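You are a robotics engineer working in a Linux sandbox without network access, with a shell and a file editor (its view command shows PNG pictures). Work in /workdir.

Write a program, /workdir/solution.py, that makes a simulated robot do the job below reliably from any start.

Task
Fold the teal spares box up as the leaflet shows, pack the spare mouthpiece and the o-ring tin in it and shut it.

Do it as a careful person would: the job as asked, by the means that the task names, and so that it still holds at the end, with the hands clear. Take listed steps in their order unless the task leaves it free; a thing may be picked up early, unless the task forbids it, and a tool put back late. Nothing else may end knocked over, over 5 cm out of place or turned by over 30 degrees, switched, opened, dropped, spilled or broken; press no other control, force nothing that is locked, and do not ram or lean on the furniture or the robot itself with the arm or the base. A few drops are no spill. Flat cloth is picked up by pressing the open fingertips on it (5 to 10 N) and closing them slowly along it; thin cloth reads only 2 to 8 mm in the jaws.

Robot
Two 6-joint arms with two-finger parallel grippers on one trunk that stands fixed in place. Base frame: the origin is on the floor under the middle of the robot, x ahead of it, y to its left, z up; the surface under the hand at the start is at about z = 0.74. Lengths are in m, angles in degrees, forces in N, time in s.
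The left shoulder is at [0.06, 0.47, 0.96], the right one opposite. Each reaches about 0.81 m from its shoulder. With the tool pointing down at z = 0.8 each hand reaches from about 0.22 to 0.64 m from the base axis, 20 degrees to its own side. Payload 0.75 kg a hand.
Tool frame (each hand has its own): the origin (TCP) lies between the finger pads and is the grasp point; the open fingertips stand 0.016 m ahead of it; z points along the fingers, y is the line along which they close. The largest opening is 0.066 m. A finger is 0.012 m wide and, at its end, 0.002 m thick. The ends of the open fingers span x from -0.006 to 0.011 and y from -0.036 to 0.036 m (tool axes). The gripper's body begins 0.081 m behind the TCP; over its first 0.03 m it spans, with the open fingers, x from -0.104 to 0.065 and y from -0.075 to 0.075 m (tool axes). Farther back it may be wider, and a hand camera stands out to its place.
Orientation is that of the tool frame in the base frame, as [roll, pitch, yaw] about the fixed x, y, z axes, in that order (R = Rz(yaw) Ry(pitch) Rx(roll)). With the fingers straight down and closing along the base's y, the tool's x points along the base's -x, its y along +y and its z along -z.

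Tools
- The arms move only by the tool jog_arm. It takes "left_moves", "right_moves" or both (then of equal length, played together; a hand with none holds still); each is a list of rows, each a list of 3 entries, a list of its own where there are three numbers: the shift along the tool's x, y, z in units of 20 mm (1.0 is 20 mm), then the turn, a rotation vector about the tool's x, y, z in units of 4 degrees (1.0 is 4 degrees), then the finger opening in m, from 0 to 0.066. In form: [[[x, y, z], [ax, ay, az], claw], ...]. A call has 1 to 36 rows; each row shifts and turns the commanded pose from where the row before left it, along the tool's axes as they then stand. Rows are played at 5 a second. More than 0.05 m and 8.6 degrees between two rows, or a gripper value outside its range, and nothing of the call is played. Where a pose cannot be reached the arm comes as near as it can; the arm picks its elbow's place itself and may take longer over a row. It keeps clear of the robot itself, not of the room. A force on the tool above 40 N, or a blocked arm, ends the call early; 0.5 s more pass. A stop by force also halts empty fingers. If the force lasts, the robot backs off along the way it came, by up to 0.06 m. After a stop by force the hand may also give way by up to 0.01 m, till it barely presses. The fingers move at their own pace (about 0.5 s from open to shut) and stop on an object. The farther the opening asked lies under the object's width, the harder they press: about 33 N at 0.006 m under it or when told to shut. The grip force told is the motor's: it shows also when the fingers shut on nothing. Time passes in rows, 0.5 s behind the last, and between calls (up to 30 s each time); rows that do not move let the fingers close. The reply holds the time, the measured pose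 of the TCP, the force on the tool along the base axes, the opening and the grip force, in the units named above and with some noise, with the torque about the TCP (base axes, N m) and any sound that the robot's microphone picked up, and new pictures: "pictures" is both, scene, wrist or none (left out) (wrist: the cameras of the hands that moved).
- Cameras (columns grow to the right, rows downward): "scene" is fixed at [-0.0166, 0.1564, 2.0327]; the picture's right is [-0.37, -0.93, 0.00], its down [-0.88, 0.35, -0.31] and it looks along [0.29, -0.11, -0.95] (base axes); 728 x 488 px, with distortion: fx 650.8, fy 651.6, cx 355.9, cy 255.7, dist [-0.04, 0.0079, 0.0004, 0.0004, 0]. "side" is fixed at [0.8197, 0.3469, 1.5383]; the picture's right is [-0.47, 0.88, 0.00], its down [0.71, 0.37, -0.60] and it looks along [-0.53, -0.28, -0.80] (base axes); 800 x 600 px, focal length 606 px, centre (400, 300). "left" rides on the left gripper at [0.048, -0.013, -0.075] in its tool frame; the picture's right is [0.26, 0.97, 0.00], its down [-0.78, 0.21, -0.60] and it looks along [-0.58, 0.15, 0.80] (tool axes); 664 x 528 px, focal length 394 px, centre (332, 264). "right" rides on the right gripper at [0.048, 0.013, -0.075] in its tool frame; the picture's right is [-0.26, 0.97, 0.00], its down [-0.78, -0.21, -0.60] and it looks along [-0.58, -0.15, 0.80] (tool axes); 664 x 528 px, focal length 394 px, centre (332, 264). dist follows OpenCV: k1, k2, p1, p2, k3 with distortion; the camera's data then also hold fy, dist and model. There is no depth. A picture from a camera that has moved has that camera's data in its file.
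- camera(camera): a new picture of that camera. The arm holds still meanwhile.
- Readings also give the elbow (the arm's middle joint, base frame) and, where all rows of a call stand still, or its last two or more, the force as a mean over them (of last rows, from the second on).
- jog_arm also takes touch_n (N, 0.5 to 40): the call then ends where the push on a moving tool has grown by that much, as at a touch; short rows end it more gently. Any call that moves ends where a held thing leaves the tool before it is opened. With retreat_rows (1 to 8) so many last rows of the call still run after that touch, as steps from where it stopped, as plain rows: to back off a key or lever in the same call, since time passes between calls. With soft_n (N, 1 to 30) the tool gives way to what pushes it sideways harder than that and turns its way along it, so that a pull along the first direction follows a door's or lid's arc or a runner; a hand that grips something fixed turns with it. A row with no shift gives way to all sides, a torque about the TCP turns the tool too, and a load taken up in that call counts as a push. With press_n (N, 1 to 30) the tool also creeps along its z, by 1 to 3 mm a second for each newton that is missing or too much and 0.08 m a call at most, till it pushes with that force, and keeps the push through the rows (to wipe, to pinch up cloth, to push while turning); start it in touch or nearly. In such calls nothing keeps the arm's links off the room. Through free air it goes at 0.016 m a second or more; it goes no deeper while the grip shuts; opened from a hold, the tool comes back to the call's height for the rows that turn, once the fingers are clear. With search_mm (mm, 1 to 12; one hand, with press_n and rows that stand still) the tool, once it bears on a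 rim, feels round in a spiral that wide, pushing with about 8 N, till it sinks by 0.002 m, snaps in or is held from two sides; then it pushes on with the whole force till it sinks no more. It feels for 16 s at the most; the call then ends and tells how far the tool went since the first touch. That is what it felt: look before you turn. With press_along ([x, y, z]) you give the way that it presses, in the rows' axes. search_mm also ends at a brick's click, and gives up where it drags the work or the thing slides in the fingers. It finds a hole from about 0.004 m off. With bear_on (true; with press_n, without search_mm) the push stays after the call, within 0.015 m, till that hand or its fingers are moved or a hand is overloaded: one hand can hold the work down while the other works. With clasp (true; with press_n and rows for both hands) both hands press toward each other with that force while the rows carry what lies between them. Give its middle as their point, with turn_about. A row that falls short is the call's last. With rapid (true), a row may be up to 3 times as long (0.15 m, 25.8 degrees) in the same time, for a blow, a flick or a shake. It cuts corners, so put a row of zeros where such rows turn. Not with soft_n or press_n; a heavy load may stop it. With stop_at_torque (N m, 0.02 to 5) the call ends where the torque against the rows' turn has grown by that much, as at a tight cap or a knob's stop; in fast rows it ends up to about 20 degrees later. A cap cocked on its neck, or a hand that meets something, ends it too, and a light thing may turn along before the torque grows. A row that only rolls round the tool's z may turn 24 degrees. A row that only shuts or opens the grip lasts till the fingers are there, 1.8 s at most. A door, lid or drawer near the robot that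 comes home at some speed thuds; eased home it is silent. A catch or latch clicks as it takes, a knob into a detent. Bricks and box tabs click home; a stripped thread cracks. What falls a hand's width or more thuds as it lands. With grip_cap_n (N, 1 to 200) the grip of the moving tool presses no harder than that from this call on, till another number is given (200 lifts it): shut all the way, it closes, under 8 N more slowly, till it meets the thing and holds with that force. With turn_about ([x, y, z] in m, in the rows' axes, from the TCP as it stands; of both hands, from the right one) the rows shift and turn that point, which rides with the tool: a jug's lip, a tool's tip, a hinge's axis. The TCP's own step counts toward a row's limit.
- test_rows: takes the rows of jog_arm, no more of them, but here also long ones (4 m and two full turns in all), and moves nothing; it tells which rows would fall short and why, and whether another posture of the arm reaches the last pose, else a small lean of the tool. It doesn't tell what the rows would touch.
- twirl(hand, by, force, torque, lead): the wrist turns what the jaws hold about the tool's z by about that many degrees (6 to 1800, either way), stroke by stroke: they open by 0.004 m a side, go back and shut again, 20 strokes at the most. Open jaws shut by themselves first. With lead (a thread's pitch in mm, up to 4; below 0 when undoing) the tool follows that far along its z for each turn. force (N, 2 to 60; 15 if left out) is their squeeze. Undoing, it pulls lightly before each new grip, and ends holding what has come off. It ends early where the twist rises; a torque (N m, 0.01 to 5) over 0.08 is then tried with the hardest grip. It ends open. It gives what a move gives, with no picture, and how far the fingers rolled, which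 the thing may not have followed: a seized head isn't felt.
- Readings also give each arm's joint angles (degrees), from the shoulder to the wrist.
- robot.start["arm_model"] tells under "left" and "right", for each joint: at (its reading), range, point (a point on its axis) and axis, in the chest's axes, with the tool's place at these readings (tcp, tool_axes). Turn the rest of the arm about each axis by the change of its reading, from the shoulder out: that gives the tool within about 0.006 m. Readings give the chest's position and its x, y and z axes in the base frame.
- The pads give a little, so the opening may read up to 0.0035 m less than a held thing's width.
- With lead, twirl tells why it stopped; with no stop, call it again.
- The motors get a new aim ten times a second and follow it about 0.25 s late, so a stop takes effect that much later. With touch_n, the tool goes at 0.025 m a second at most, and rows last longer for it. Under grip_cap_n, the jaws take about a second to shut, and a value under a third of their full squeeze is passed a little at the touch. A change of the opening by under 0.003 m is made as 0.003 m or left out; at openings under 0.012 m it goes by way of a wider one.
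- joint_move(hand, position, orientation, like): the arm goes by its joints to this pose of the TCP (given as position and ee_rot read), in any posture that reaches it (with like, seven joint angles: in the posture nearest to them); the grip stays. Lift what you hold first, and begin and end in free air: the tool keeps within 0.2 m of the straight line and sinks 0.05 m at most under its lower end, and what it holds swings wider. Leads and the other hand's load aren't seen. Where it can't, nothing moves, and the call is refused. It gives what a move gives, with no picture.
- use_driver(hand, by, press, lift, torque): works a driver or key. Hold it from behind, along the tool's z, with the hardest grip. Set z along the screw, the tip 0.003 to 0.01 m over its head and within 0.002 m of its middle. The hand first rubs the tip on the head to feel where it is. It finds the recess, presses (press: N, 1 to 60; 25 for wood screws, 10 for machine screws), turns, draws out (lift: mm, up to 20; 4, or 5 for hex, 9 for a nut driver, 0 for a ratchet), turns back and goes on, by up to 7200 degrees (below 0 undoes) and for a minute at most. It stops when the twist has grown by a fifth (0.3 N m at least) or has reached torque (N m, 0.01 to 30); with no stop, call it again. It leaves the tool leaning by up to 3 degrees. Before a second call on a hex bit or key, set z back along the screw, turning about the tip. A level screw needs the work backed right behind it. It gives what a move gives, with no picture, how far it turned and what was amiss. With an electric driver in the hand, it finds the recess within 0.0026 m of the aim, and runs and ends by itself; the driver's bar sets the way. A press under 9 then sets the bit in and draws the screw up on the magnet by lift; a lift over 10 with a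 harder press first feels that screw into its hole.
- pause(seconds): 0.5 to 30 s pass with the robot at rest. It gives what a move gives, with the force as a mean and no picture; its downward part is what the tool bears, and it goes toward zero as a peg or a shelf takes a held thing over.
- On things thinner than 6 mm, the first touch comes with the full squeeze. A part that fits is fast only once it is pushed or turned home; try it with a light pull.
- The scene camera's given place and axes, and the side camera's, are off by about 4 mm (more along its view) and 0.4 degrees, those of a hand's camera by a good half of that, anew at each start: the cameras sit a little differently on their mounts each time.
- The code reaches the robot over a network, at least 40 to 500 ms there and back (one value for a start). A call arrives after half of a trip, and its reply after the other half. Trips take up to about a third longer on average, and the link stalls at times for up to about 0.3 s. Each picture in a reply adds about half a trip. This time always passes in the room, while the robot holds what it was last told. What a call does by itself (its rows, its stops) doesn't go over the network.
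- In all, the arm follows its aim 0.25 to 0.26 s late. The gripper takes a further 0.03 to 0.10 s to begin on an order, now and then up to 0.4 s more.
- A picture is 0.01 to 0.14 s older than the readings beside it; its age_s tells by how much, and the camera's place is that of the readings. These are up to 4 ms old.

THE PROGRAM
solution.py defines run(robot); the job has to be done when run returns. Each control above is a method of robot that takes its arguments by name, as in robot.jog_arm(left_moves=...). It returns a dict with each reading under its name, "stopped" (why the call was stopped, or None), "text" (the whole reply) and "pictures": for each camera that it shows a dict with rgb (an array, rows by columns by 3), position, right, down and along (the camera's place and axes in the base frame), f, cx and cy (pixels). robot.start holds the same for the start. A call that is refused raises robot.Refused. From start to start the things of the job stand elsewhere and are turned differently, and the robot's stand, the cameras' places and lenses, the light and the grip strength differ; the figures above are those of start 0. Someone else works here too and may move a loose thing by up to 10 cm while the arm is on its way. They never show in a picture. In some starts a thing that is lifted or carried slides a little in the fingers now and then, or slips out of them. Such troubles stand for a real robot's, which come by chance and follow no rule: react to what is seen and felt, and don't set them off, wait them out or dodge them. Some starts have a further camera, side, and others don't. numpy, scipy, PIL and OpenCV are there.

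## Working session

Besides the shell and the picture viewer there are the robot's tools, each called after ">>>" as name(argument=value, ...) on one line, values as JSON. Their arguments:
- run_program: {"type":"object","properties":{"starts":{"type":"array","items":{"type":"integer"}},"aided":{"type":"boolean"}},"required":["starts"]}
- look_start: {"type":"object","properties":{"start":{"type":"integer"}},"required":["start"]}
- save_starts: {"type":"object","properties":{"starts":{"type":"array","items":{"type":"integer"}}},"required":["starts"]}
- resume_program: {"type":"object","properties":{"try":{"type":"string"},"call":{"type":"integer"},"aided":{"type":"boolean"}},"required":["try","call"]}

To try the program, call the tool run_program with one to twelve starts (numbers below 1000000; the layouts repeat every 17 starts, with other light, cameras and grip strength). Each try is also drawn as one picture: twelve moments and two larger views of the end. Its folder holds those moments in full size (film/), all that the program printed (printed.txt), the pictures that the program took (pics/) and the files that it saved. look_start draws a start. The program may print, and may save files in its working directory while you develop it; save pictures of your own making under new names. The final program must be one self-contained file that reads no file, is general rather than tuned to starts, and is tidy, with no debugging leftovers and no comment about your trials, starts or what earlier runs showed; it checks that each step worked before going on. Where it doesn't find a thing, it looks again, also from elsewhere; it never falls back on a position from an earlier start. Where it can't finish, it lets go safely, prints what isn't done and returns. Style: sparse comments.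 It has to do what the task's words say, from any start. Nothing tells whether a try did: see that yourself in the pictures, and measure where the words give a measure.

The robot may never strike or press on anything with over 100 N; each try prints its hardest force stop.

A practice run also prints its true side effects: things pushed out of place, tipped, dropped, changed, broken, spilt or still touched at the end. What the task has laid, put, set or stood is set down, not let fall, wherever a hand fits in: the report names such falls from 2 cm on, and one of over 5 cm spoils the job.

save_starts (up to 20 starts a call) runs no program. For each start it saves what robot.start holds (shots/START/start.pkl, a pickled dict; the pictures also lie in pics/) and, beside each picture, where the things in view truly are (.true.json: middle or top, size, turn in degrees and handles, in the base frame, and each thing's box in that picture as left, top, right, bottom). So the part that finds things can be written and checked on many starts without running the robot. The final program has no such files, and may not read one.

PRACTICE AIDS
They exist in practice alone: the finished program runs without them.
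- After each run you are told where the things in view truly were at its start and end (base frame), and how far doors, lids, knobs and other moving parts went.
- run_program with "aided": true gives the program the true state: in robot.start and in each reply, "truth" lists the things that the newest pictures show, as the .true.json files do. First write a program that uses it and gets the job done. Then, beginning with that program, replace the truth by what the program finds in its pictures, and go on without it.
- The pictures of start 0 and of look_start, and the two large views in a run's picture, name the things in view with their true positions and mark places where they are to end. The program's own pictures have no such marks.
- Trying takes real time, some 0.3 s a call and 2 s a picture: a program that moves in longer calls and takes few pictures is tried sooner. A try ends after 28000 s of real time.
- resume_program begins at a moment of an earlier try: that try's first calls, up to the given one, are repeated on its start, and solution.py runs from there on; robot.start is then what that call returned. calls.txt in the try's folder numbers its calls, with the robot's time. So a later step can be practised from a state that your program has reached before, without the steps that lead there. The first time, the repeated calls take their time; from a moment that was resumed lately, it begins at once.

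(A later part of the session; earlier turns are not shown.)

>>> run_program(starts=[0], aided=true)

```text
start 0: the program ran to its end; ended at 15 s after 20 calls; force stops 0; side effects: none; picture: runs/002_start0/film.png
truly, at the start (base frame, m): teal spares box middle [0.359, -0.031, 0.741], turned -12.0 degrees; spare mouthpiece middle [0.379, 0.291, 0.749], turned 10.0 degrees; teal spares box inside top [0.359, -0.029, 0.742], turned -12.0 degrees; o-ring tin middle [0.393, -0.251, 0.748], turned -88.0 degrees; teal spares box lid middle [0.395, 0.135, 0.741], turned to -0.0 degrees (shut 90.0, open 0.0); teal spares box lid flap middle [0.412, 0.212, 0.741], turned to -0.0 degrees (shut 90.0, open 0.0); teal spares box left lid wing middle [0.301, 0.159, 0.741], turned to 0.0 degrees (shut 90.0, open 0.0); teal spares box back wall middle [0.378, 0.054, 0.741], turned to -0.0 degrees (shut 90.0, open 0.0); teal spares box right lid wing middle [0.491, 0.118, 0.741], turned to 0.0 degrees (shut 90.0, open 0.0); teal spares box inner wall middle [0.328, -0.172, 0.741], turned to -0.0 degrees (shut 90.0, open 0.0); teal spares box wall top middle [0.334, -0.144, 0.741], turned to -0.0 degrees (shut 90.0, open 0.0); teal spares box left back ear middle [0.272, 0.076, 0.741], turned to 0.0 degrees (shut 90.0, open 0.0); teal spares box front wall middle [0.341, -0.115, 0.741], turned to -0.0 degrees (shut 90.0, open 0.0); teal spares box right front ear middle [0.446, -0.138, 0.741], turned to -0.0 degrees (shut 90.0, open 0.0); teal spares box right back ear middle [0.483, 0.031, 0.741], turned to 0.0 degrees (shut 90.0, open 0.0); teal spares box left front ear middle [0.235, -0.092, 0.741], turned to -0.0 degrees (shut 90.0, open 0.0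)
truly, at the end (base frame, m): teal spares box middle [0.359, -0.031, 0.741], turned -12.0 degrees; spare mouthpiece middle [0.379, 0.291, 0.749], turned 10.0 degrees; teal spares box inside top [0.359, -0.029, 0.742], turned -12.0 degrees; o-ring tin middle [0.393, -0.251, 0.748], turned -88.0 degrees; teal spares box inner wall middle [0.328, -0.172, 0.741], turned to -0.0 degrees (shut 90.0, open 0.0); blue hose middle [0.502, -0.405, 0.744]; teal spares box wall top middle [0.334, -0.144, 0.741], turned to -0.0 degrees (shut 90.0, open 0.0); teal spares box front wall middle [0.341, -0.115, 0.741], turned to -0.0 degrees (shut 90.0, open 0.0); teal spares box right front ear middle [0.446, -0.138, 0.741], turned to -0.0 degrees (shut 90.0, open 0.0); red hose middle [0.502, -0.523, 0.744]; teal spares box left front ear middle [0.235, -0.092, 0.741], turned to -0.0 degrees (shut 90.0, open 0.0); blue hose plug middle [0.607, -0.373, 0.747], turned -90.0 degrees; blue hose plug middle [0.607, -0.437, 0.747], turned -90.0 degrees; red hose plug middle [0.607, -0.491, 0.747], turned -90.0 degrees; teal spares box right side middle [0.465, -0.054, 0.741], turned to -0.0 degrees (shut 90.0, open 0.0); teal spares box left side middle [0.254, -0.007, 0.741], turned to -0.0 degrees (shut 90.0, open 0.0)
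truly, parts that move: teal spares box lid turns from 90 (shut) to 0 (open) degrees: -0 at the start, -0 to -0 on the way, -0 at the end; teal spares box lid flap turns from 90 (shut) to 0 (open) degrees: -0 at the start, -0 to -0 on the way, -0 at the end; teal spares box left lid wing turns from 90 (shut) to 0 (open) degrees: 0 at the start, 0 to 0 on the way, 0 at the end; teal spares box back wall turns from 90 (shut) to 0 (open) degrees: -0 at the start, -0 to -0 on the way, -0 at the end; teal spares box right lid wing turns from 90 (shut) to 0 (open) degrees: 0 at the start, 0 to 0 on the way, 0 at the end; teal spares box inner wall turns from 90 (shut) to 0 (open) degrees: -0 at the start, -0 to -0 on the way, -0 at the end; teal spares box wall top turns from 90 (shut) to 0 (open) degrees: -0 at the start, -0 to -0 on the way, -0 at the end; teal spares box left back ear turns from 90 (shut) to 0 (open) degrees: 0 at the start, 0 to 0 on the way, 0 at the end
right [ 0.3  -0.35  1.  ] err [ 0.0004  0.0034 -0.0029] [-0.   0.  -0.2] None [1.8, 2.1, 0.4] [27.1, -15.3, 0.0, 118.5, 0.1, 76.9, 27.3]
left [0.4708 0.1152 1.0247] err [-0.0004  0.0034  0.0003] [-0.12  0.63  0.59] None [-3.8, 4.0, -1.4] [44.9, 28.0, 0.0, 58.6, -12.0, 80.0, 27.0]
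time_s: 3.5
left_position: [0.4704, 0.1186, 1.025]
left_ee_rot: [175.2, 17.3, 160.7]
left_wrist_force: [-3.8, 4.0, -1.4]
left_torque: [0.01, 0.05, 0.06]
left_opening: 0.0659
left_grasp_force: 0.0
left_joint angles: [44.9, 28.0, 0.0, 58.6, -12.0, 80.0, 27.0]
left_elbow: [0.1969, 0.3339, 1.1971]
right_position: [0.2998, -0.3469, 0.9964]
right_ee_rot: [-180.0, -0.1, 179.8]
right_wrist_force: [1.8, 1.6, 0.3]
right_torque: [0.0, 0.03, -0.03]
right_opening: 0.0659
right_grasp_force: 0.1
right_joint angles: [27.1, -15.4, 0.0, 118.7, 0.1, 76.8, 27.2]
right_elbow: [0.04, -0.4801, 1.265]
left joints allow a turn about the tool's z of: [200.0, -140.0]
chest position: [0.0001, -0.0002, 0.9599]
chest axes: [[1.0, 0.0, 0.0], [0.0, 1.0, 0.0], [0.0, 0.0, 1.0]]
left [0.5354 0.1706 1.0182] err [-0.0026  0.0017  0.0003] [-0.04 -0.02  0.19] None [-5.9, 2.9, -2.1] [34.9, 36.3, 0.0, 44.8, -7.7, 88.3, 19.8]
left [5.3540e-01 6.0000e-04 1.0182e+00] err [-0.0019  0.1266  0.0027] [-0.19 -0.19 -0.53] None [-3.9, 3.8, -1.5] [38.7, 49.8, 0.0, 19.2, -8.3, 100.4, 21.1]
left [ 0.3502 -0.1494  0.8923] err [0.0946 0.2061 0.0654] [-1.000e-02 -1.785e+01 -4.700e-01] None [-2.6, 1.5, -0.9] [46.4, 57.1, 0.0, 16.5, 1.8, 108.5, 31.7]
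left [ 0.3502 -0.0294  0.8923] err [0.0968 0.2026 0.0603] [ -0.02 -17.2    0.36] None [4.7, -4.3, 0.1] [36.7, 29.6, 0.0, 68.0, 2.0, 85.2, 22.0]
left [0.3502 0.0606 0.8923] err [0.0956 0.2031 0.0594] [ -0.13 -16.86   0.39] None [5.4, -1.7, 1.0] [27.3, 19.7, 0.0, 84.0, 1.8, 79.6, 12.4]
left [0.3502 0.1606 0.8923] err [0.0954 0.2034 0.0597] [ -0.54 -16.85   0.48] None [4.1, -1.1, 0.5] [14.7, 12.9, 0.0, 94.1, 1.4, 76.5, -0.2]
left [0.3  0.35 1.  ] err [0.064  0.2068 0.0399] [ -1.25 -17.2    0.1 ] None [3.1, 0.4, 1.6] [-20.4, -18.1, 0.0, 114.5, 7.6, 68.1, -22.2]
```

```bash
cd /workdir; ls runs/002_start0 runs/002_start0/*/; cat runs/002_start0/calls.txt | cut -c1-200; ls runs pics
```

```text
runs/002_start0:
calls.txt
film
film.png
pics
printed.txt
solution.py

runs/002_start0/film/:
00_0s.png
01_0s.png
02_6s.png
03_6s.png
04_6s.png
05_12s.png
06_12s.png
07_15s.png
08_15s.png
09_15s.png
10_15s.png
11_15s.png

runs/002_start0/pics/:
000_left.json
000_left.png
000_right.json
000_right.png
000_scene.json
000_scene.png
000_side.json
000_side.png
002_right.json
002_right.png
004_left.json
004_left.png
006_left.json
006_left.png
009_left.json
009_left.png
011_left.json
011_left.png
013_left.json
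013_left.png
015_left.json
015_left.png
018_left.json
018_left.png
020_left.json
020_left.png
021_scene.json
021_scene.png
022_side.json
022_side.png
1 1.8 s jog_arm
2 1.9 s camera
3 3.5 s jog_arm
4 3.6 s camera
5 4.8 s jog_arm
6 4.9 s camera
7 6.0 s jog_arm
8 6.1 s camera
9 7.7 s jog_arm
10 7.8 s camera
11 9.4 s jog_arm
12 9.4 s camera
13 10.7 s jog_arm
14 10.7 s camera
15 12.2 s jog_arm
16 12.2 s camera
17 14.5 s jog_arm
18 14.5 s camera
19 14.7 s camera
20 14.8 s camera
pics:

runs:
002_start0
```

View /workdir/runs/002_start0/film.png

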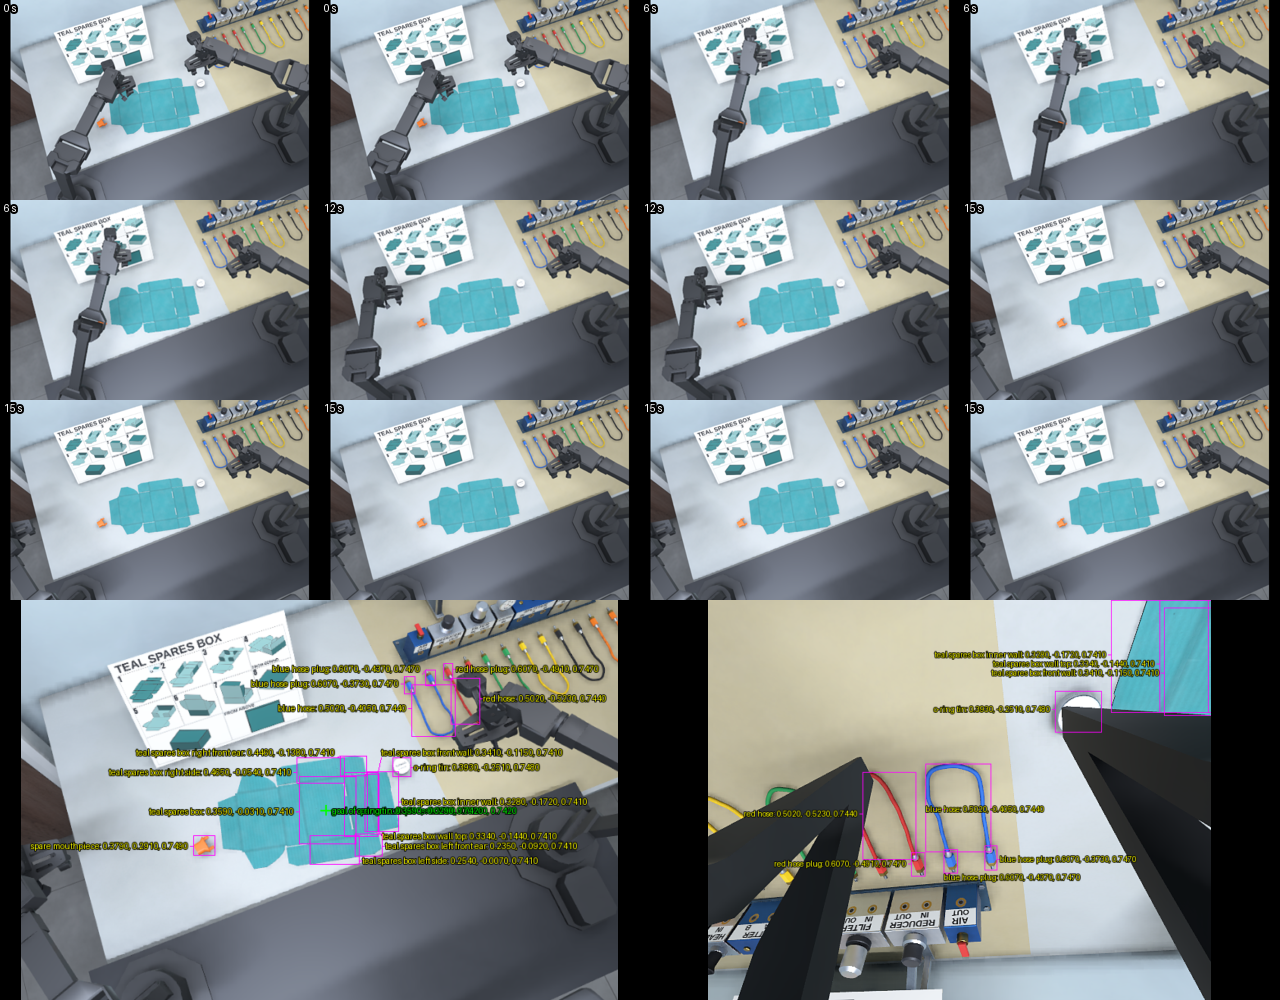

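```bash
cd /workdir; python3 -c "
import cv2,numpy as np
a=[cv2.rotate(cv2.imread(f'runs/002_start0/pics/{n}_left.png'),cv2.ROTATE_180) for n in('004','006','009','011')]
cv2.imwrite('tmp/a.png',np.vstack([np.hstack(a[:2]),np.hstack(a[2:])]))"
```

```text
(no output)
```

View /workdir/tmp/a.png

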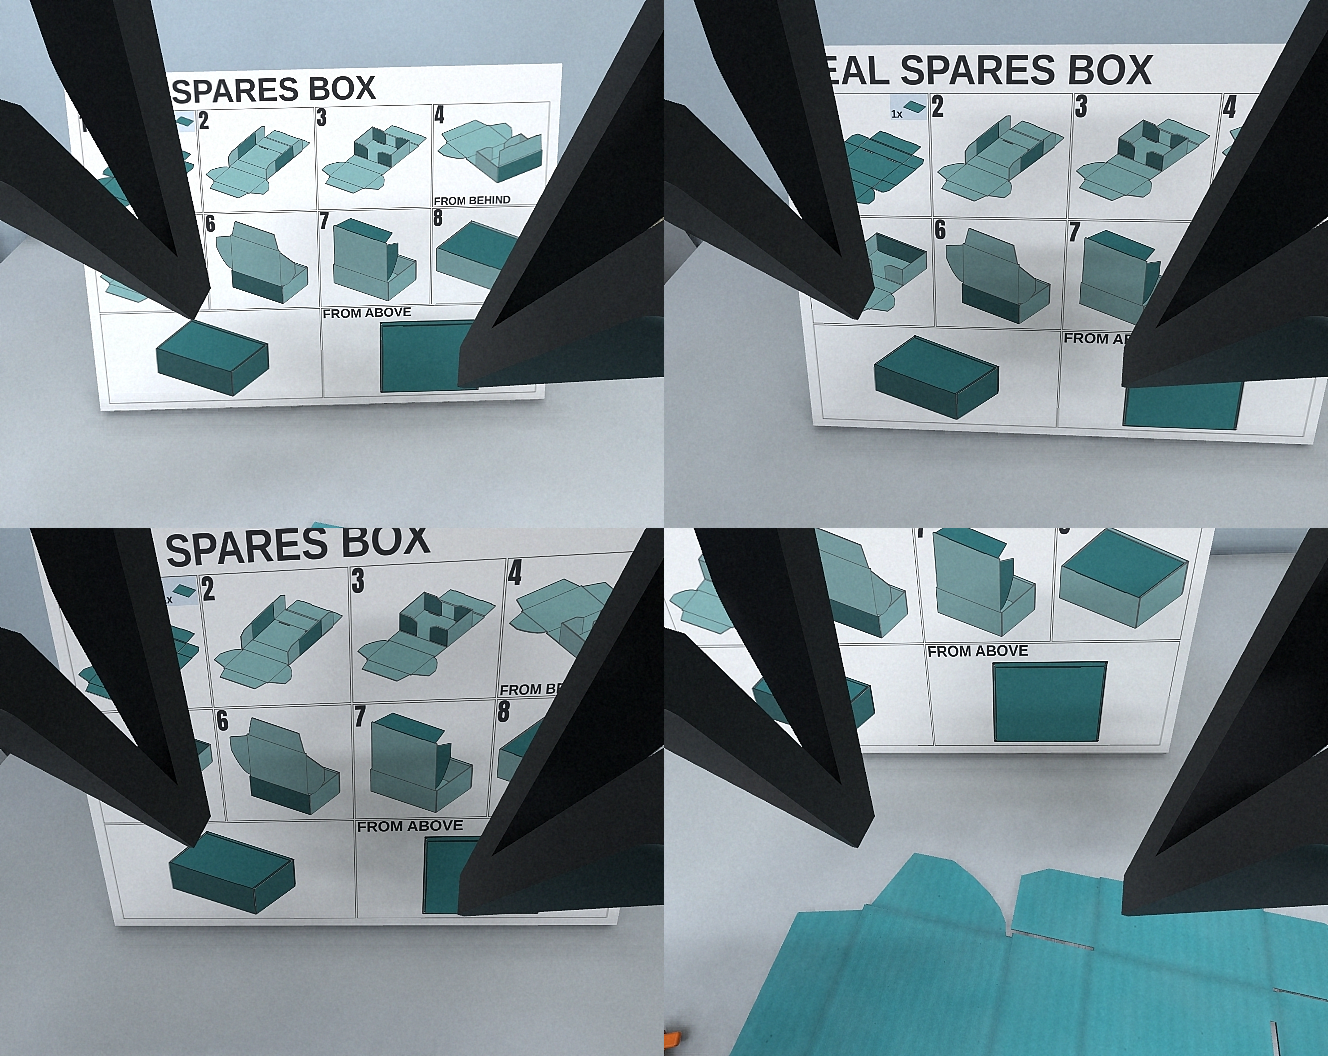

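```bash
cd /workdir; python3 -c "
import cv2,numpy as np
a=[cv2.rotate(cv2.imread(f'runs/002_start0/pics/{n}_left.png'),cv2.ROTATE_180) for n in('004','006','009','011')]
def c(i,x,y,w,h): return cv2.resize(a[i][y:y+h,x:x+w],(480,400),interpolation=cv2.INTER_CUBIC)
r1=np.hstack([c(2,205,45,150,125),c(2,355,40,150,125),c(0,430,100,120,100)])
r2=np.hstack([c(1,150,215,120,100),c(2,215,175,150,125),c(2,350,170,150,125)])
r3=np.hstack([c(3,380,0,150,125),c(2,155,280,150,125),c(3,310,110,150,125)])
cv2.imwrite('tmp/a.png',np.vstack([r1,r2,r3]))"
```

```text
(no output)
```

View /workdir/tmp/a.png

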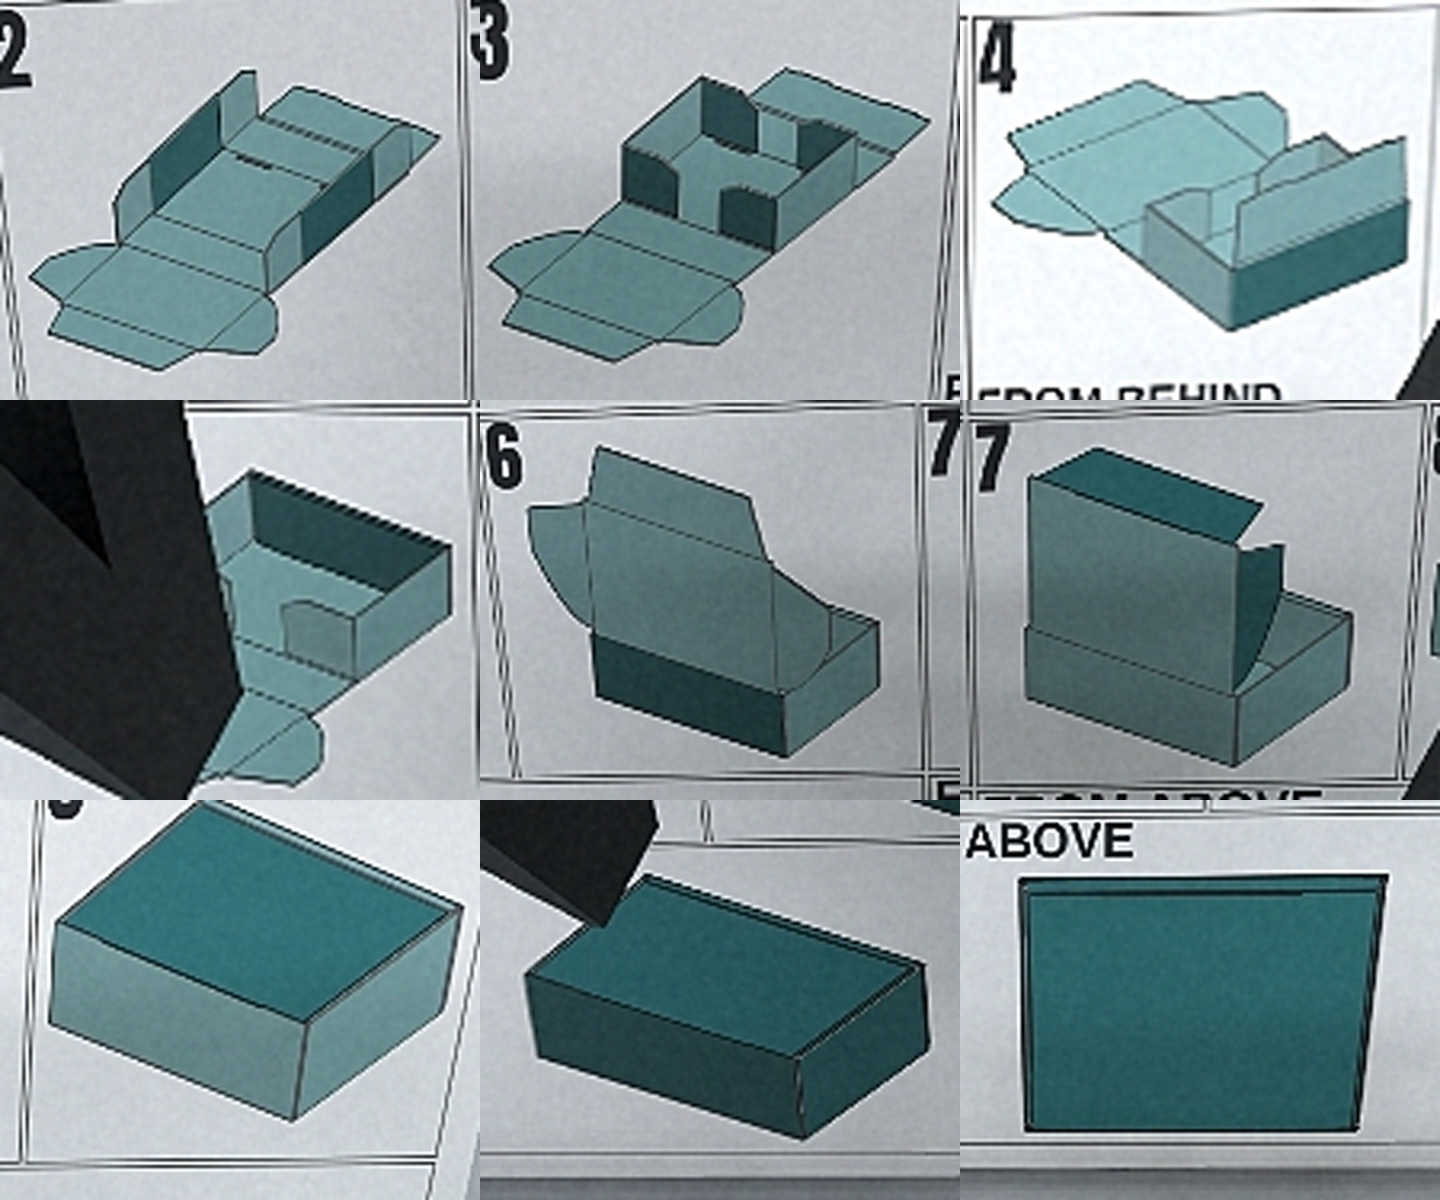

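```bash
cd /workdir; cat > tmp/geo.py <<'E'
import json,glob,numpy as np
S=[]
for s in range(17):
    T={}
    for f in glob.glob(f'shots/{s}/pics/*.true.json'):
        for t in json.load(open(f))['things']: T[t['name']]=t
    P={}
    for n,t in T.items():
        if not n.startswith('teal'): continue
        for k in('centre','pivot','top'):
            if k in t: P[n[16:],k]=np.array(t[k])
        if 'handles' in t: P[n[16:],'h']=np.array(t['handles'][0])
    S.append((P,np.array(T['teal spares box']['centre'][:2]),np.radians(T['teal spares box']['yaw'])))
    for n in T:
        if 'leaflet' in n: print(s,T[n])
R=lambda a:np.array([[np.cos(a),-np.sin(a)],[np.sin(a),np.cos(a)]])
for it in range(5):
    M={}
    for P,c,a in S:
        for k,p in P.items(): M.setdefault(k,[]).append(R(a).T@(p[:2]-c))
    m={k:np.mean(v,0) for k,v in M.items()}
    S2=[]
    for P,c,a in S:
        A=np.array([m[k] for k in P]);B=np.array([P[k][:2] for k in P])
        A0=A-A.mean(0);B0=B-B.mean(0)
        a=np.arctan2((A0[:,0]*B0[:,1]-A0[:,1]*B0[:,0]).sum(),(A0*B0).sum());c=B.mean(0)-R(a)@A.mean(0)
        S2.append((P,c,a))
    S=S2
a=np.arctan2(m['lid flap','centre'][0]-m['inner wall','centre'][0],m['lid flap','centre'][1]-m['inner wall','centre'][1])
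for k in sorted(m): print(k,np.round(R(a)@(m[k]-m['','centre'])*1000,1),len(M[k]))
print([ (np.round(c,4).tolist(),round(np.degrees(b-a),2)) for P,c,b in S])
E
python3 tmp/geo.py
```

```text
9 {'name': 'spares box leaflet', 'centre': [0.622, 0.147, 0.873], 'size': [0.42, 0.193, 0.265], 'yaw': -81.0, 'tilt': 0, 'foot_top_z': [0.74, 1.005], 'box': [0, 106, 320, 528]}
12 {'name': 'spares box leaflet', 'centre': [0.619, -0.101, 0.873], 'size': [0.42, 0.193, 0.265], 'yaw': -98.0, 'tilt': 0, 'foot_top_z': [0.74, 1.005], 'box': [0, 243, 267, 528]}
16 {'name': 'spares box leaflet', 'centre': [0.64, 0.107, 0.873], 'size': [0.42, 0.193, 0.265], 'yaw': -98.0, 'tilt': 0, 'foot_top_z': [0.74, 1.005], 'box': [0, 230, 454, 528]}
('', 'centre') [0. 0.] 17
('back wall', 'centre') [ 0.1 86.8] 16
('back wall', 'pivot') [ 0.1 59.7] 16
('front wall', 'centre') [  0.1 -86.7] 15
('front wall', 'pivot') [  0.  -59.6] 15
('inner wall', 'centre') [   0. -145.] 16
('inner wall', 'h') [ 1.000e-01 -1.638e+02] 16
('inner wall', 'pivot') [  -0.  -118.3] 16
('inside', 'top') [-0.   1.2] 17
('left back ear', 'centre') [-107.9   85.9] 13
('left back ear', 'h') [-96.8 108.3] 13
('left back ear', 'pivot') [-108.5   57.2] 13
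('left front ear', 'centre') [-107.7  -86.5] 13
('left front ear', 'h') [ -96.8 -109.2] 13
('left front ear', 'pivot') [-108.4  -57.2] 13
('left lid wing', 'centre') [-97.4 172.8] 13
('left lid wing', 'h') [-116.5  186.6] 13
('left lid wing', 'pivot') [-77.5 170.1] 13
('left side', 'centre') [-108.1    0. ] 14
('left side', 'pivot') [-81.  -0.] 14
('lid', 'centre') [-1.000e-01  1.697e+02] 17
('lid', 'pivot') [ -0.  113.7] 17
('lid flap', 'centre') [  0.  248.5] 15
('lid flap', 'h') [ -0.  264.6] 15
('lid flap', 'pivot') [-1.000e-01  2.255e+02] 15
('right back ear', 'centre') [107.8  86.1] 12
('right back ear', 'h') [103.4 108.3] 12
('right back ear', 'pivot') [108.4  57.3] 12
('right front ear', 'centre') [107.9 -86.5] 12
('right front ear', 'h') [ 103.5 -109.1] 12
('right front ear', 'pivot') [108.8 -57.1] 12
('right lid wing', 'centre') [ 97.5 173. ] 13
('right lid wing', 'h') [116.4 186.5] 13
('right lid wing', 'pivot') [ 77.4 170.1] 13
('right side', 'centre') [1.081e+02 1.000e-01] 13
('right side', 'pivot') [81.   0.1] 13
('wall top', 'centre') [   0. -116.] 17
('wall top', 'pivot') [   0.  -113.7] 17
[([0.359, -0.0305], np.float64(-12.33)), ([0.2975, 0.0144], np.float64(23.37)), ([0.2768, 0.1001], np.float64(-22.72)), ([0.3775, -0.002], np.float64(25.06)), ([0.4043, 0.0554], np.float64(-14.93)), ([0.323, 0.0497], np.float64(27.89)), ([0.3711, -0.1124], np.float64(-0.44)), ([0.3839, 0.0589], np.float64(-33.55)), ([0.4779, -0.0017], np.float64(-9.95)), ([0.304, 0.0419], np.float64(6.95)), ([0.4249, -0.0921], np.float64(-12.32)), ([0.3889, -0.123], np.float64(-0.61)), ([0.2974, -0.043], np.float64(14.53)), ([0.4104, -0.1094], np.float64(20.53)), ([0.3958, -0.0889], np.float64(8.54)), ([0.435, -0.0483], np.float64(20.27)), ([0.336, -0.0248], np.float64(-3.05))]
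```

```bash
cd /workdir; mkdir -p dev; cat > dev/lib0.py <<'E'
import json, pickle, time
import numpy as np
from scipy.spatial.transform import Rotation as Rot
np.set_printoptions(precision=4, suppress=True, linewidth=200)
HANDS=('left','right')
def unit(v):
    v=np.array(v,float); return v/np.linalg.norm(v)
def pose(r,h):
    return np.array(r[h+'_position']), Rot.from_euler('xyz',r[h+'_ee_rot'],degrees=True).as_matrix()
def frame(z,y=None,x=None):
    z=unit(z)
    if y is not None:
        y=unit(np.array(y,float)-z*(z@y)); return np.c_[np.cross(y,z),y,z]
    x=unit(np.array(x,float)-z*(z@x)); return np.c_[x,np.cross(z,x),z]
def rotz(a): return Rot.from_euler('z',a,degrees=True).as_matrix()
def rot(ax,a): return Rot.from_rotvec(unit(ax)*np.radians(a)).as_matrix()
def ik(h,p,R):
    s=1 if h=='left' else -1
    W=p-0.1997*R[:,2]-np.array([0.06,0.47*s,0.96])
    d=np.linalg.norm(W)
    if d>0.6058: return d,None
    az=np.arctan2(W[1],W[0]); el=np.arcsin(W[2]/d)
    a=np.arccos((0.3059**2+d*d-0.09)/(2*0.3059*d)); b=np.arccos((0.09+d*d-0.3059**2)/(0.6*d))
    hor=np.array([np.cos(az),np.sin(az),0]); up=np.array([0,0,1.]); side=np.cross(up,hor)
    f=hor*np.cos(el-b)+up*np.sin(el-b); dn=np.cross(side,f)
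    z=R[:,2]
    q5=np.arccos(np.clip(z@f,-1,1)); q4=np.arctan2(z@side,z@dn)
    ax=unit(np.cross(f,z))
    q6=np.arctan2(np.cross(ax,R[:,1])@z,ax@R[:,1])
    return d,np.degrees([-s*az,np.pi/2-el-a-np.radians(11.3),a+b+np.radians(11.3),q4,q5,q6])
def look(h,cam,target,up):
    s=1 if h=='left' else -1
    c=np.array([0.048,-0.013*s,-0.075]); right=np.array([0.26*s,0.97,0]); along=np.array([-0.58,0.15*s,0.80])
    along/=np.linalg.norm(along); right-=along*(right@along); right/=np.linalg.norm(right); down=np.cross(along,right)
    a=np.array(target,float)-cam; a/=np.linalg.norm(a)
    d=np.array(up,float); d-=a*(d@a); d/=np.linalg.norm(d)
    R=np.c_[np.cross(d,a),d,a]@np.c_[right,down,along].T
    return np.array(cam)-R@c,R
class Bot:
    def __init__(s,robot):
        s.robot=robot; s.r=robot.start; s.log=[]
        s.cmd={h:pose(s.r,h) for h in HANDS}; s.g={h:s.r[h+'_opening'] for h in HANDS}
    def go(s,step=0.03,ang=6,n=1,quiet=False,**kw):
        T={h:kw.pop(h) for h in HANDS if h in kw}
        T={h:(t if isinstance(t,list) else [t]) for h,t in T.items()}
        rows={h:[] for h in T}
        for k in range(max(len(t) for t in T.values())):
            m=n; seg={}
            for h,t in T.items():
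                w=t[min(k,len(t)-1)]
                p,R=s.cmd[h]; p2=np.array(w[0],float); R2=R if len(w)<2 or w[1] is None else w[1]
                if len(w)>2: s.g[h]=w[2]
                d,q=ik(h,p2,R2)
                if d>0.603: print('!! reach',h,p2,d)
                rv=Rot.from_matrix(R.T@R2).as_rotvec(); seg[h]=(p2-p,R,rv)
                m=int(max(m,np.ceil(np.linalg.norm(p2-p)/step-1e-6),np.ceil(np.degrees(np.linalg.norm(rv))/ang-1e-6)))
                s.cmd[h]=(p2,R2)
            for h,(dp,R,rv) in seg.items():
                for i in range(m):
                    rows[h].append([(R.T@dp/m/0.02).tolist(),(np.degrees(rv)/m/4).tolist(),float(np.clip(s.g[h],0,0.066))])
                    R=R@Rot.from_rotvec(rv/m).as_matrix()
        N=len(next(iter(rows.values())))
        for i in range(0,N,36):
            s.r=s.robot.jog_arm(**{h+'_moves':rows[h][i:i+36] for h in rows},**kw)
            if s.r['stopped']: print('STOPPED',s.r['stopped']); break
        if not quiet:
            for h in T: s.report(h)
        s.extra()
        return s.r
    def extra(s):
        for l in s.r['text'].split('\n'):
            if not l.startswith(('time_s','left_','right_','chest','left joints','right joints')): print('   TEXT',l[:300])
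    def report(s,h):
        pm,Rm=pose(s.r,h); p,R=s.cmd[h]
        print('%.1f'%s.r['time_s'],h,'cmd',p,'err',np.round((pm-p)*1000,1),np.round(Rot.from_matrix(Rm@R.T).as_rotvec(degrees=True),1),'F',s.r[h+'_wrist_force'],'open',s.r[h+'_opening'],s.r[h+'_grasp_force'],'q',s.r[h+'_joint angles'])
    def pic(s,c):
        r=s.robot.camera(camera=c)
        s.log.append(dict(r,cmd=dict(s.cmd)))
        return r
    def truth(s,r=None):
        r=r or s.r
        t=r.get('truth') or []
        if isinstance(t,dict): t=t['things']
        return {x['name'].replace('teal spares box','').strip():x for x in t}
    def save(s):
        pickle.dump(s.log,open('log.pkl','wb'))
E
cat > dev/e1.py <<'E'
def run(robot):
    import os,sys
    print(os.getcwd(),sys.path,os.path.exists('/workdir/dev'))
    b=Bot(robot)
    print(type(robot.start['truth']))
    for h in HANDS: print(ik(h,*b.cmd[h]),b.r[h+'_joint angles'])
    D=np.diag([-1.,1,-1])
    b.go(right=([0.3,-0.40,1.0],D),left=([0.3,0.40,1.0],D))
    b.pic('scene');b.pic('side')
    for cam,t in (([0.33,0.25,0.93],[0.39,0.2,0.74]),([0.3,0.15,0.93],[0.36,0.1,0.74]),([0.38,0.15,0.9],[0.45,0.1,0.74])):
        p,R=look('left',np.array(cam),t,[1,-0.3,0]); 
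        b.go(left=(p,R)); b.pic('left')
    b.go(left=([0.3,0.3,0.95],D))
    for cam,t in (([0.28,-0.22,0.93],[0.34,-0.15,0.74]),([0.35,-0.2,0.9],[0.42,-0.13,0.74]),([0.30,-0.15,0.88],[0.36,-0.11,0.74])):
        p,R=look('right',np.array(cam),t,[1,0.3,0]); 
        b.go(right=(p,R)); b.pic('right')
    # right camera looks at the left fingers
    c=np.array([0.33,0.04,0.93])
    p,R=look('right',c+[0,-0.17,0.08],c,[1,0,0])
    b.go(right=(p,R))
    for a in (0,45,90):
      for g in (0.066,0.0):
        b.go(left=(c,rotz(-a)@D,g),n=4); b.pic('right')
        if a==0: b.pic('left')
    b.pic('side')
    b.save()
E
cat dev/lib0.py dev/e1.py > solution.py; python3 - <<'E'
exec(open('/workdir/dev/lib0.py').read())
D=np.diag([-1.,1,-1])
for cam,t in (([0.33,0.25,0.93],[0.39,0.2,0.74]),([0.3,0.15,0.93],[0.36,0.1,0.74]),([0.38,0.15,0.9],[0.45,0.1,0.74])):
    p,R=look('left',np.array(cam),t,[1,-0.3,0]); print(p,R[:,2],ik('left',p,R))
for cam,t in (([0.28,-0.22,0.93],[0.34,-0.15,0.74]),([0.35,-0.2,0.9],[0.42,-0.13,0.74]),([0.30,-0.15,0.88],[0.36,-0.11,0.74])):
    p,R=look('right',np.array(cam),t,[1,0.3,0]); print(p,R[:,2],ik('right',p,R))
c=np.array([0.33,0.04,0.93])
p,R=look('right',c+[0,-0.17,0.08],c,[1,0,0]); print(p,R[:,2],ik('right',p,R))
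print(ik('left',c,D))
E
```

```text
[0.3517 0.2298 0.845 ] [-0.3125 -0.0614 -0.9479] (np.float64(0.42762645268618055), array([ 32.7664,  24.1383, 101.5218, -13.7247,  68.5213,   6.7493]))
[0.3217 0.1298 0.845 ] [-0.3125 -0.0614 -0.9479] (np.float64(0.46701253710875484), array([ 45.3344,  30.4235,  90.4574, -16.3654,  70.396 ,  -5.405 ]))
[0.4103 0.1268 0.8185] [-0.2168 -0.1064 -0.9704] (np.float64(0.5111654634582611), array([ 39.2865,  40.7098,  76.249 , -13.5603,  69.4882,  -1.3728]))
[ 0.301  -0.1917  0.8472] [-0.3214  0.1547 -0.9342] (np.float64(0.3997153514047708), array([ 39.034 ,  19.9771, 108.7514,  21.3786,  62.245 ,  -6.37  ]))
[ 0.379  -0.1678  0.8211] [-0.2323  0.2161 -0.9483] (np.float64(0.45075687407726106), array([35.3323, 30.8318, 95.1676, 21.0994, 59.6542, -9.1891]))
[ 0.3299 -0.1288  0.7978] [-0.2212  0.0819 -0.9718] (np.float64(0.45297930680147697), array([45.9722, 33.5418, 94.5366, 14.695 , 58.354 ,  5.1676]))
[ 0.3249 -0.049   0.9712] [-0.5994  0.7225 -0.3446] (np.float64(0.480497701599855), array([ 35.7422,  32.0089,  86.3648,  70.3775,  83.8552, -27.0579]))
(np.float64(0.5353485686914649), array([ 57.875 ,  32.5881,  67.1534,   0.    ,  80.2585, -57.875 ]))
```

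>>> run_program(starts=[0], aided=true)

```text
start 0: the program ran to its end; ended at 31 s after 32 calls; force stops 0; side effects: none; picture: runs/003_start0/film.png
truly, at the start (base frame, m): teal spares box middle [0.359, -0.031, 0.741], turned -12.0 degrees; spare mouthpiece middle [0.379, 0.291, 0.749], turned 10.0 degrees; teal spares box inside top [0.359, -0.029, 0.742], turned -12.0 degrees; o-ring tin middle [0.393, -0.251, 0.748], turned -88.0 degrees; teal spares box lid middle [0.395, 0.135, 0.741], turned to -0.0 degrees (shut 90.0, open 0.0); teal spares box lid flap middle [0.412, 0.212, 0.741], turned to -0.0 degrees (shut 90.0, open 0.0); teal spares box left lid wing middle [0.301, 0.159, 0.741], turned to 0.0 degrees (shut 90.0, open 0.0); teal spares box back wall middle [0.378, 0.054, 0.741], turned to -0.0 degrees (shut 90.0, open 0.0); teal spares box right lid wing middle [0.491, 0.118, 0.741], turned to 0.0 degrees (shut 90.0, open 0.0); teal spares box inner wall middle [0.328, -0.172, 0.741], turned to -0.0 degrees (shut 90.0, open 0.0); teal spares box wall top middle [0.334, -0.144, 0.741], turned to -0.0 degrees (shut 90.0, open 0.0); teal spares box left back ear middle [0.272, 0.076, 0.741], turned to 0.0 degrees (shut 90.0, open 0.0); teal spares box front wall middle [0.341, -0.115, 0.741], turned to -0.0 degrees (shut 90.0, open 0.0); teal spares box right front ear middle [0.446, -0.138, 0.741], turned to -0.0 degrees (shut 90.0, open 0.0); teal spares box right back ear middle [0.483, 0.031, 0.741], turned to 0.0 degrees (shut 90.0, open 0.0); teal spares box left front ear middle [0.235, -0.092, 0.741], turned to -0.0 degrees (shut 90.0, open 0.0)
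truly, at the end (base frame, m): teal spares box middle [0.359, -0.031, 0.741], turned -12.0 degrees; spare mouthpiece middle [0.379, 0.291, 0.749], turned 10.0 degrees; teal spares box inside top [0.359, -0.029, 0.742], turned -12.0 degrees; o-ring tin middle [0.393, -0.251, 0.748], turned -88.0 degrees; teal spares box back wall middle [0.378, 0.054, 0.741], turned to -0.0 degrees (shut 90.0, open 0.0); teal spares box left back ear middle [0.272, 0.076, 0.741], turned to 0.0 degrees (shut 90.0, open 0.0); teal spares box lid middle [0.395, 0.135, 0.741], turned to -0.0 degrees (shut 90.0, open 0.0); teal spares box left lid wing middle [0.301, 0.159, 0.741], turned to 0.0 degrees (shut 90.0, open 0.0); teal spares box left side middle [0.254, -0.007, 0.741], turned to -0.0 degrees (shut 90.0, open 0.0); teal spares box right back ear middle [0.483, 0.031, 0.741], turned to 0.0 degrees (shut 90.0, open 0.0); teal spares box front wall middle [0.341, -0.115, 0.741], turned to -0.0 degrees (shut 90.0, open 0.0); teal spares box right lid wing middle [0.491, 0.118, 0.741], turned to 0.0 degrees (shut 90.0, open 0.0); teal spares box left front ear middle [0.235, -0.092, 0.741], turned to -0.0 degrees (shut 90.0, open 0.0); teal spares box right side middle [0.465, -0.054, 0.741], turned to -0.0 degrees (shut 90.0, open 0.0); teal spares box lid flap middle [0.412, 0.212, 0.741], turned to -0.0 degrees (shut 90.0, open 0.0); teal spares box wall top middle [0.334, -0.144, 0.741], turned to -0.0 degrees (shut 90.0, open 0.0)
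truly, parts that move: teal spares box lid turns from 90 (shut) to 0 (open) degrees: -0 at the start, -0 to -0 on the way, -0 at the end; teal spares box lid flap turns from 90 (shut) to 0 (open) degrees: -0 at the start, -0 to -0 on the way, -0 at the end; teal spares box left lid wing turns from 90 (shut) to 0 (open) degrees: 0 at the start, 0 to 0 on the way, 0 at the end; teal spares box back wall turns from 90 (shut) to 0 (open) degrees: -0 at the start, -0 to -0 on the way, -0 at the end; teal spares box right lid wing turns from 90 (shut) to 0 (open) degrees: 0 at the start, 0 to 0 on the way, 0 at the end; teal spares box inner wall turns from 90 (shut) to 0 (open) degrees: -0 at the start, -0 to -0 on the way, -0 at the end; teal spares box wall top turns from 90 (shut) to 0 (open) degrees: -0 at the start, -0 to -0 on the way, -0 at the end; teal spares box left back ear turns from 90 (shut) to 0 (open) degrees: 0 at the start, 0 to 0 on the way, 0 at the end
41.5502, 11.0742, 85.5121, -0.0744, 84.5426, 41.2524])) [41.5, 11.1, 0.0, 85.5, 0.0, 84.5, 41.2]
2.4 left cmd [0.3 0.4 1. ] err [ 0.7 -1.3 -2.1] [-0.4 -0.3  0.3] F [2.6, -1.3, 0.9] open 0.0659 0.1 q [16.3, -19.3, 0.0, 121.9, 0.3, 77.1, 16.4]
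2.4 right cmd [ 0.3 -0.4  1. ] err [ 0.2  3.2 -0.8] [ 0.3  0.1 -0.3] F [2.1, 0.9, 0.4] open 0.0659 0.0 q [16.7, -19.1, 0.0, 121.4, 0.3, 77.8, 16.9]
4.8 left cmd [0.3517 0.2298 0.845 ] err [-0.4  1.   3.7] [-0.1 -0.2  0.5] F [-2.8, 1.7, 0.5] open 0.0659 0.1 q [32.6, 23.5, 0.0, 101.8, 13.8, 68.6, -6.4]
6.3 left cmd [0.3217 0.1298 0.845 ] err [0.5 2.6 1.6] [-0.1 -0.4 -0.2] F [-2.9, 1.9, 0.6] open 0.0659 0.1 q [45.2, 30.0, 0.0, 90.9, 16.1, 70.2, 5.0]
7.8 left cmd [0.4103 0.1268 0.8185] err [-2.6 -0.7  1.3] [0.1 0.2 0.3] F [-4.7, 2.9, 1.6] open 0.0659 0.0 q [39.5, 40.5, 0.0, 76.4, 13.6, 69.7, 1.9]
10.3 left cmd [0.3  0.3  0.95] err [ 1.9 -2.8 -1.8] [-0.4 -0.3 -0.7] F [2.3, -1.9, 0.0] open 0.0659 0.1 q [35.4, -7.5, 0.0, 120.5, 0.2, 66.6, 34.6]
12.6 right cmd [ 0.301  -0.1917  0.8472] err [-1.9 -1.5  2.6] [-0.1 -0.2 -0.3] F [-2.4, -1.8, 0.2] open 0.0659 0.0 q [39.2, 19.2, 0.0, 109.3, 21.1, 62.2, -5.9]
14.0 right cmd [ 0.379  -0.1678  0.8211] err [-4.  -0.3  2.3] [0.  0.4 0. ] F [-3.5, -1.6, 0.7] open 0.0659 0.0 q [35.5, 30.4, 0.0, 95.6, 21.3, 60.1, -9.1]
15.3 right cmd [ 0.3299 -0.1288  0.7978] err [-0.4  0.5  1. ] [0.4 0.1 0.2] F [-2.7, -2.4, 1.8] open 0.0659 0.1 q [45.9, 33.5, 0.0, 94.5, 15.0, 58.3, 4.6]
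18.1 right cmd [ 0.3249 -0.049   0.9712] err [-3.6  0.4 -0.3] [-0.5 -0.3  0.3] F [-3.7, -1.9, 1.2] open 0.0659 0.1 q [36.1, 31.7, 0.0, 86.7, 69.9, 83.6, -26.9]
20.6 left cmd [0.33 0.04 0.93] err [-0.5  3.6 -0.1] [ 0.2 -0.2 -0.3] F [-3.2, 4.9, -1.7] open 0.0659 0.1 q [57.8, 32.0, 0.0, 68.3, -0.2, 79.8, 57.5]
22.6 left cmd [0.33 0.04 0.93] err [0.2 2.9 0.2] [ 0.5 -0.1 -0.3] F [-2.0, 4.8, -1.2] open 0.0 25.6 q [57.8, 32.4, 0.0, 67.4, -0.3, 80.6, 57.5]
25.0 left cmd [0.33 0.04 0.93] err [0.6 2.6 0.1] [ 0.4 -0.1  0.7] F [-2.5, 3.1, -1.2] open 0.0659 0.2 q [57.8, 32.5, 0.0, 67.3, -0.4, 80.5, 13.6]
26.9 left cmd [0.33 0.04 0.93] err [0.3 2.4 0.3] [ 0.4 -0.1  0.6] F [-3.0, 4.1, -0.2] open 0.0 23.7 q [57.8, 32.5, 0.0, 67.3, -0.3, 80.6, 13.4]
29.2 left cmd [0.33 0.04 0.93] err [19.6 11.6  0.5] [-0.1 -0.9  4.4] F [7.2, -0.6, 0.4] open 0.0659 0.1 q [55.6, 32.5, 0.0, 67.2, -0.7, 79.8, -29.9]
31.1 left cmd [0.33 0.04 0.93] err [19.6 12.1  0.6] [ 0.1 -0.8  4. ] F [3.6, 4.9, -0.3] open 0.0 23.1 q [55.6, 32.5, 0.0, 67.2, -0.8, 80.0, -30.3]
```

```bash
cd /workdir; head -5 runs/003_start0/printed.txt | cut -c1-400; ls runs/003_start0 runs/003_start0/pics | grep -v json | tr '\n' ' '; cat > tmp/tile.py <<'E'
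import sys,cv2,numpy as np,glob
# tile.py out cols width files...
out,cols,w=sys.argv[1],int(sys.argv[2]),int(sys.argv[3])
ims=[]
for f in sys.argv[4:]:
    im=cv2.imread(f); im=cv2.resize(im,(w,int(w*im.shape[0]/im.shape[1])),interpolation=cv2.INTER_AREA)
    cv2.putText(im,f.split('/')[-1][:-4],(4,18),0,0.6,(0,0,255),2); ims.append(im)
H=max(i.shape[0] for i in ims)
ims=[cv2.copyMakeBorder(i,0,H-i.shape[0],0,0,0) for i in ims]
while len(ims)%cols: ims.append(ims[0]*0)
cv2.imwrite(out,np.vstack([np.hstack(ims[i:i+cols]) for i in range(0,len(ims),cols)]))
E
cd runs/003_start0/pics; python3 /workdir/tmp/tile.py /workdir/tmp/a.png 2 664 $(ls 0*_left.png 0*_right.png | grep -v ^000 | sort | head -6);  python3 /workdir/tmp/tile.py /workdir/tmp/b.png 2 664 $(ls 0*_left.png 0*_right.png | grep -v ^000 | sort | tail -n +7)
```

```text
<class 'list'>
(np.float64(0.5064209867061946), array([ 43.7138,  19.9732,  77.9017,  -0.109 ,  83.4011, -43.4931])) [43.7, 20.1, 0.0, 77.8, 0.1, 83.4, 43.4]
(np.float64(0.48323074852264586), array([41.5502, 11.0742, 85.5121, -0.0744, 84.5426, 41.2524])) [41.5, 11.1, 0.0, 85.5, 0.0, 84.5, 41.2]
2.4 left cmd [0.3 0.4 1. ] err [ 0.7 -1.3 -2.1] [-0.4 -0.3  0.3] F [2.6, -1.3, 0.9] open 0.0659 0.1 q [16.3, -19.3, 0.0, 121.9, 0.3, 77.1, 16.4]
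runs/003_start0: calls.txt film film.png log.pkl pics printed.txt solution.py  runs/003_start0/pics: 000_left.png 000_right.png 000_scene.png 000_side.png 002_scene.png 003_side.png 005_left.png 007_left.png 010_left.png 013_right.png 016_right.png 018_right.png 022_right.png 023_left.png 025_right.png 026_left.png 028_right.png 031_right.png 033_right.png 035_right.png 036_side.png 
```

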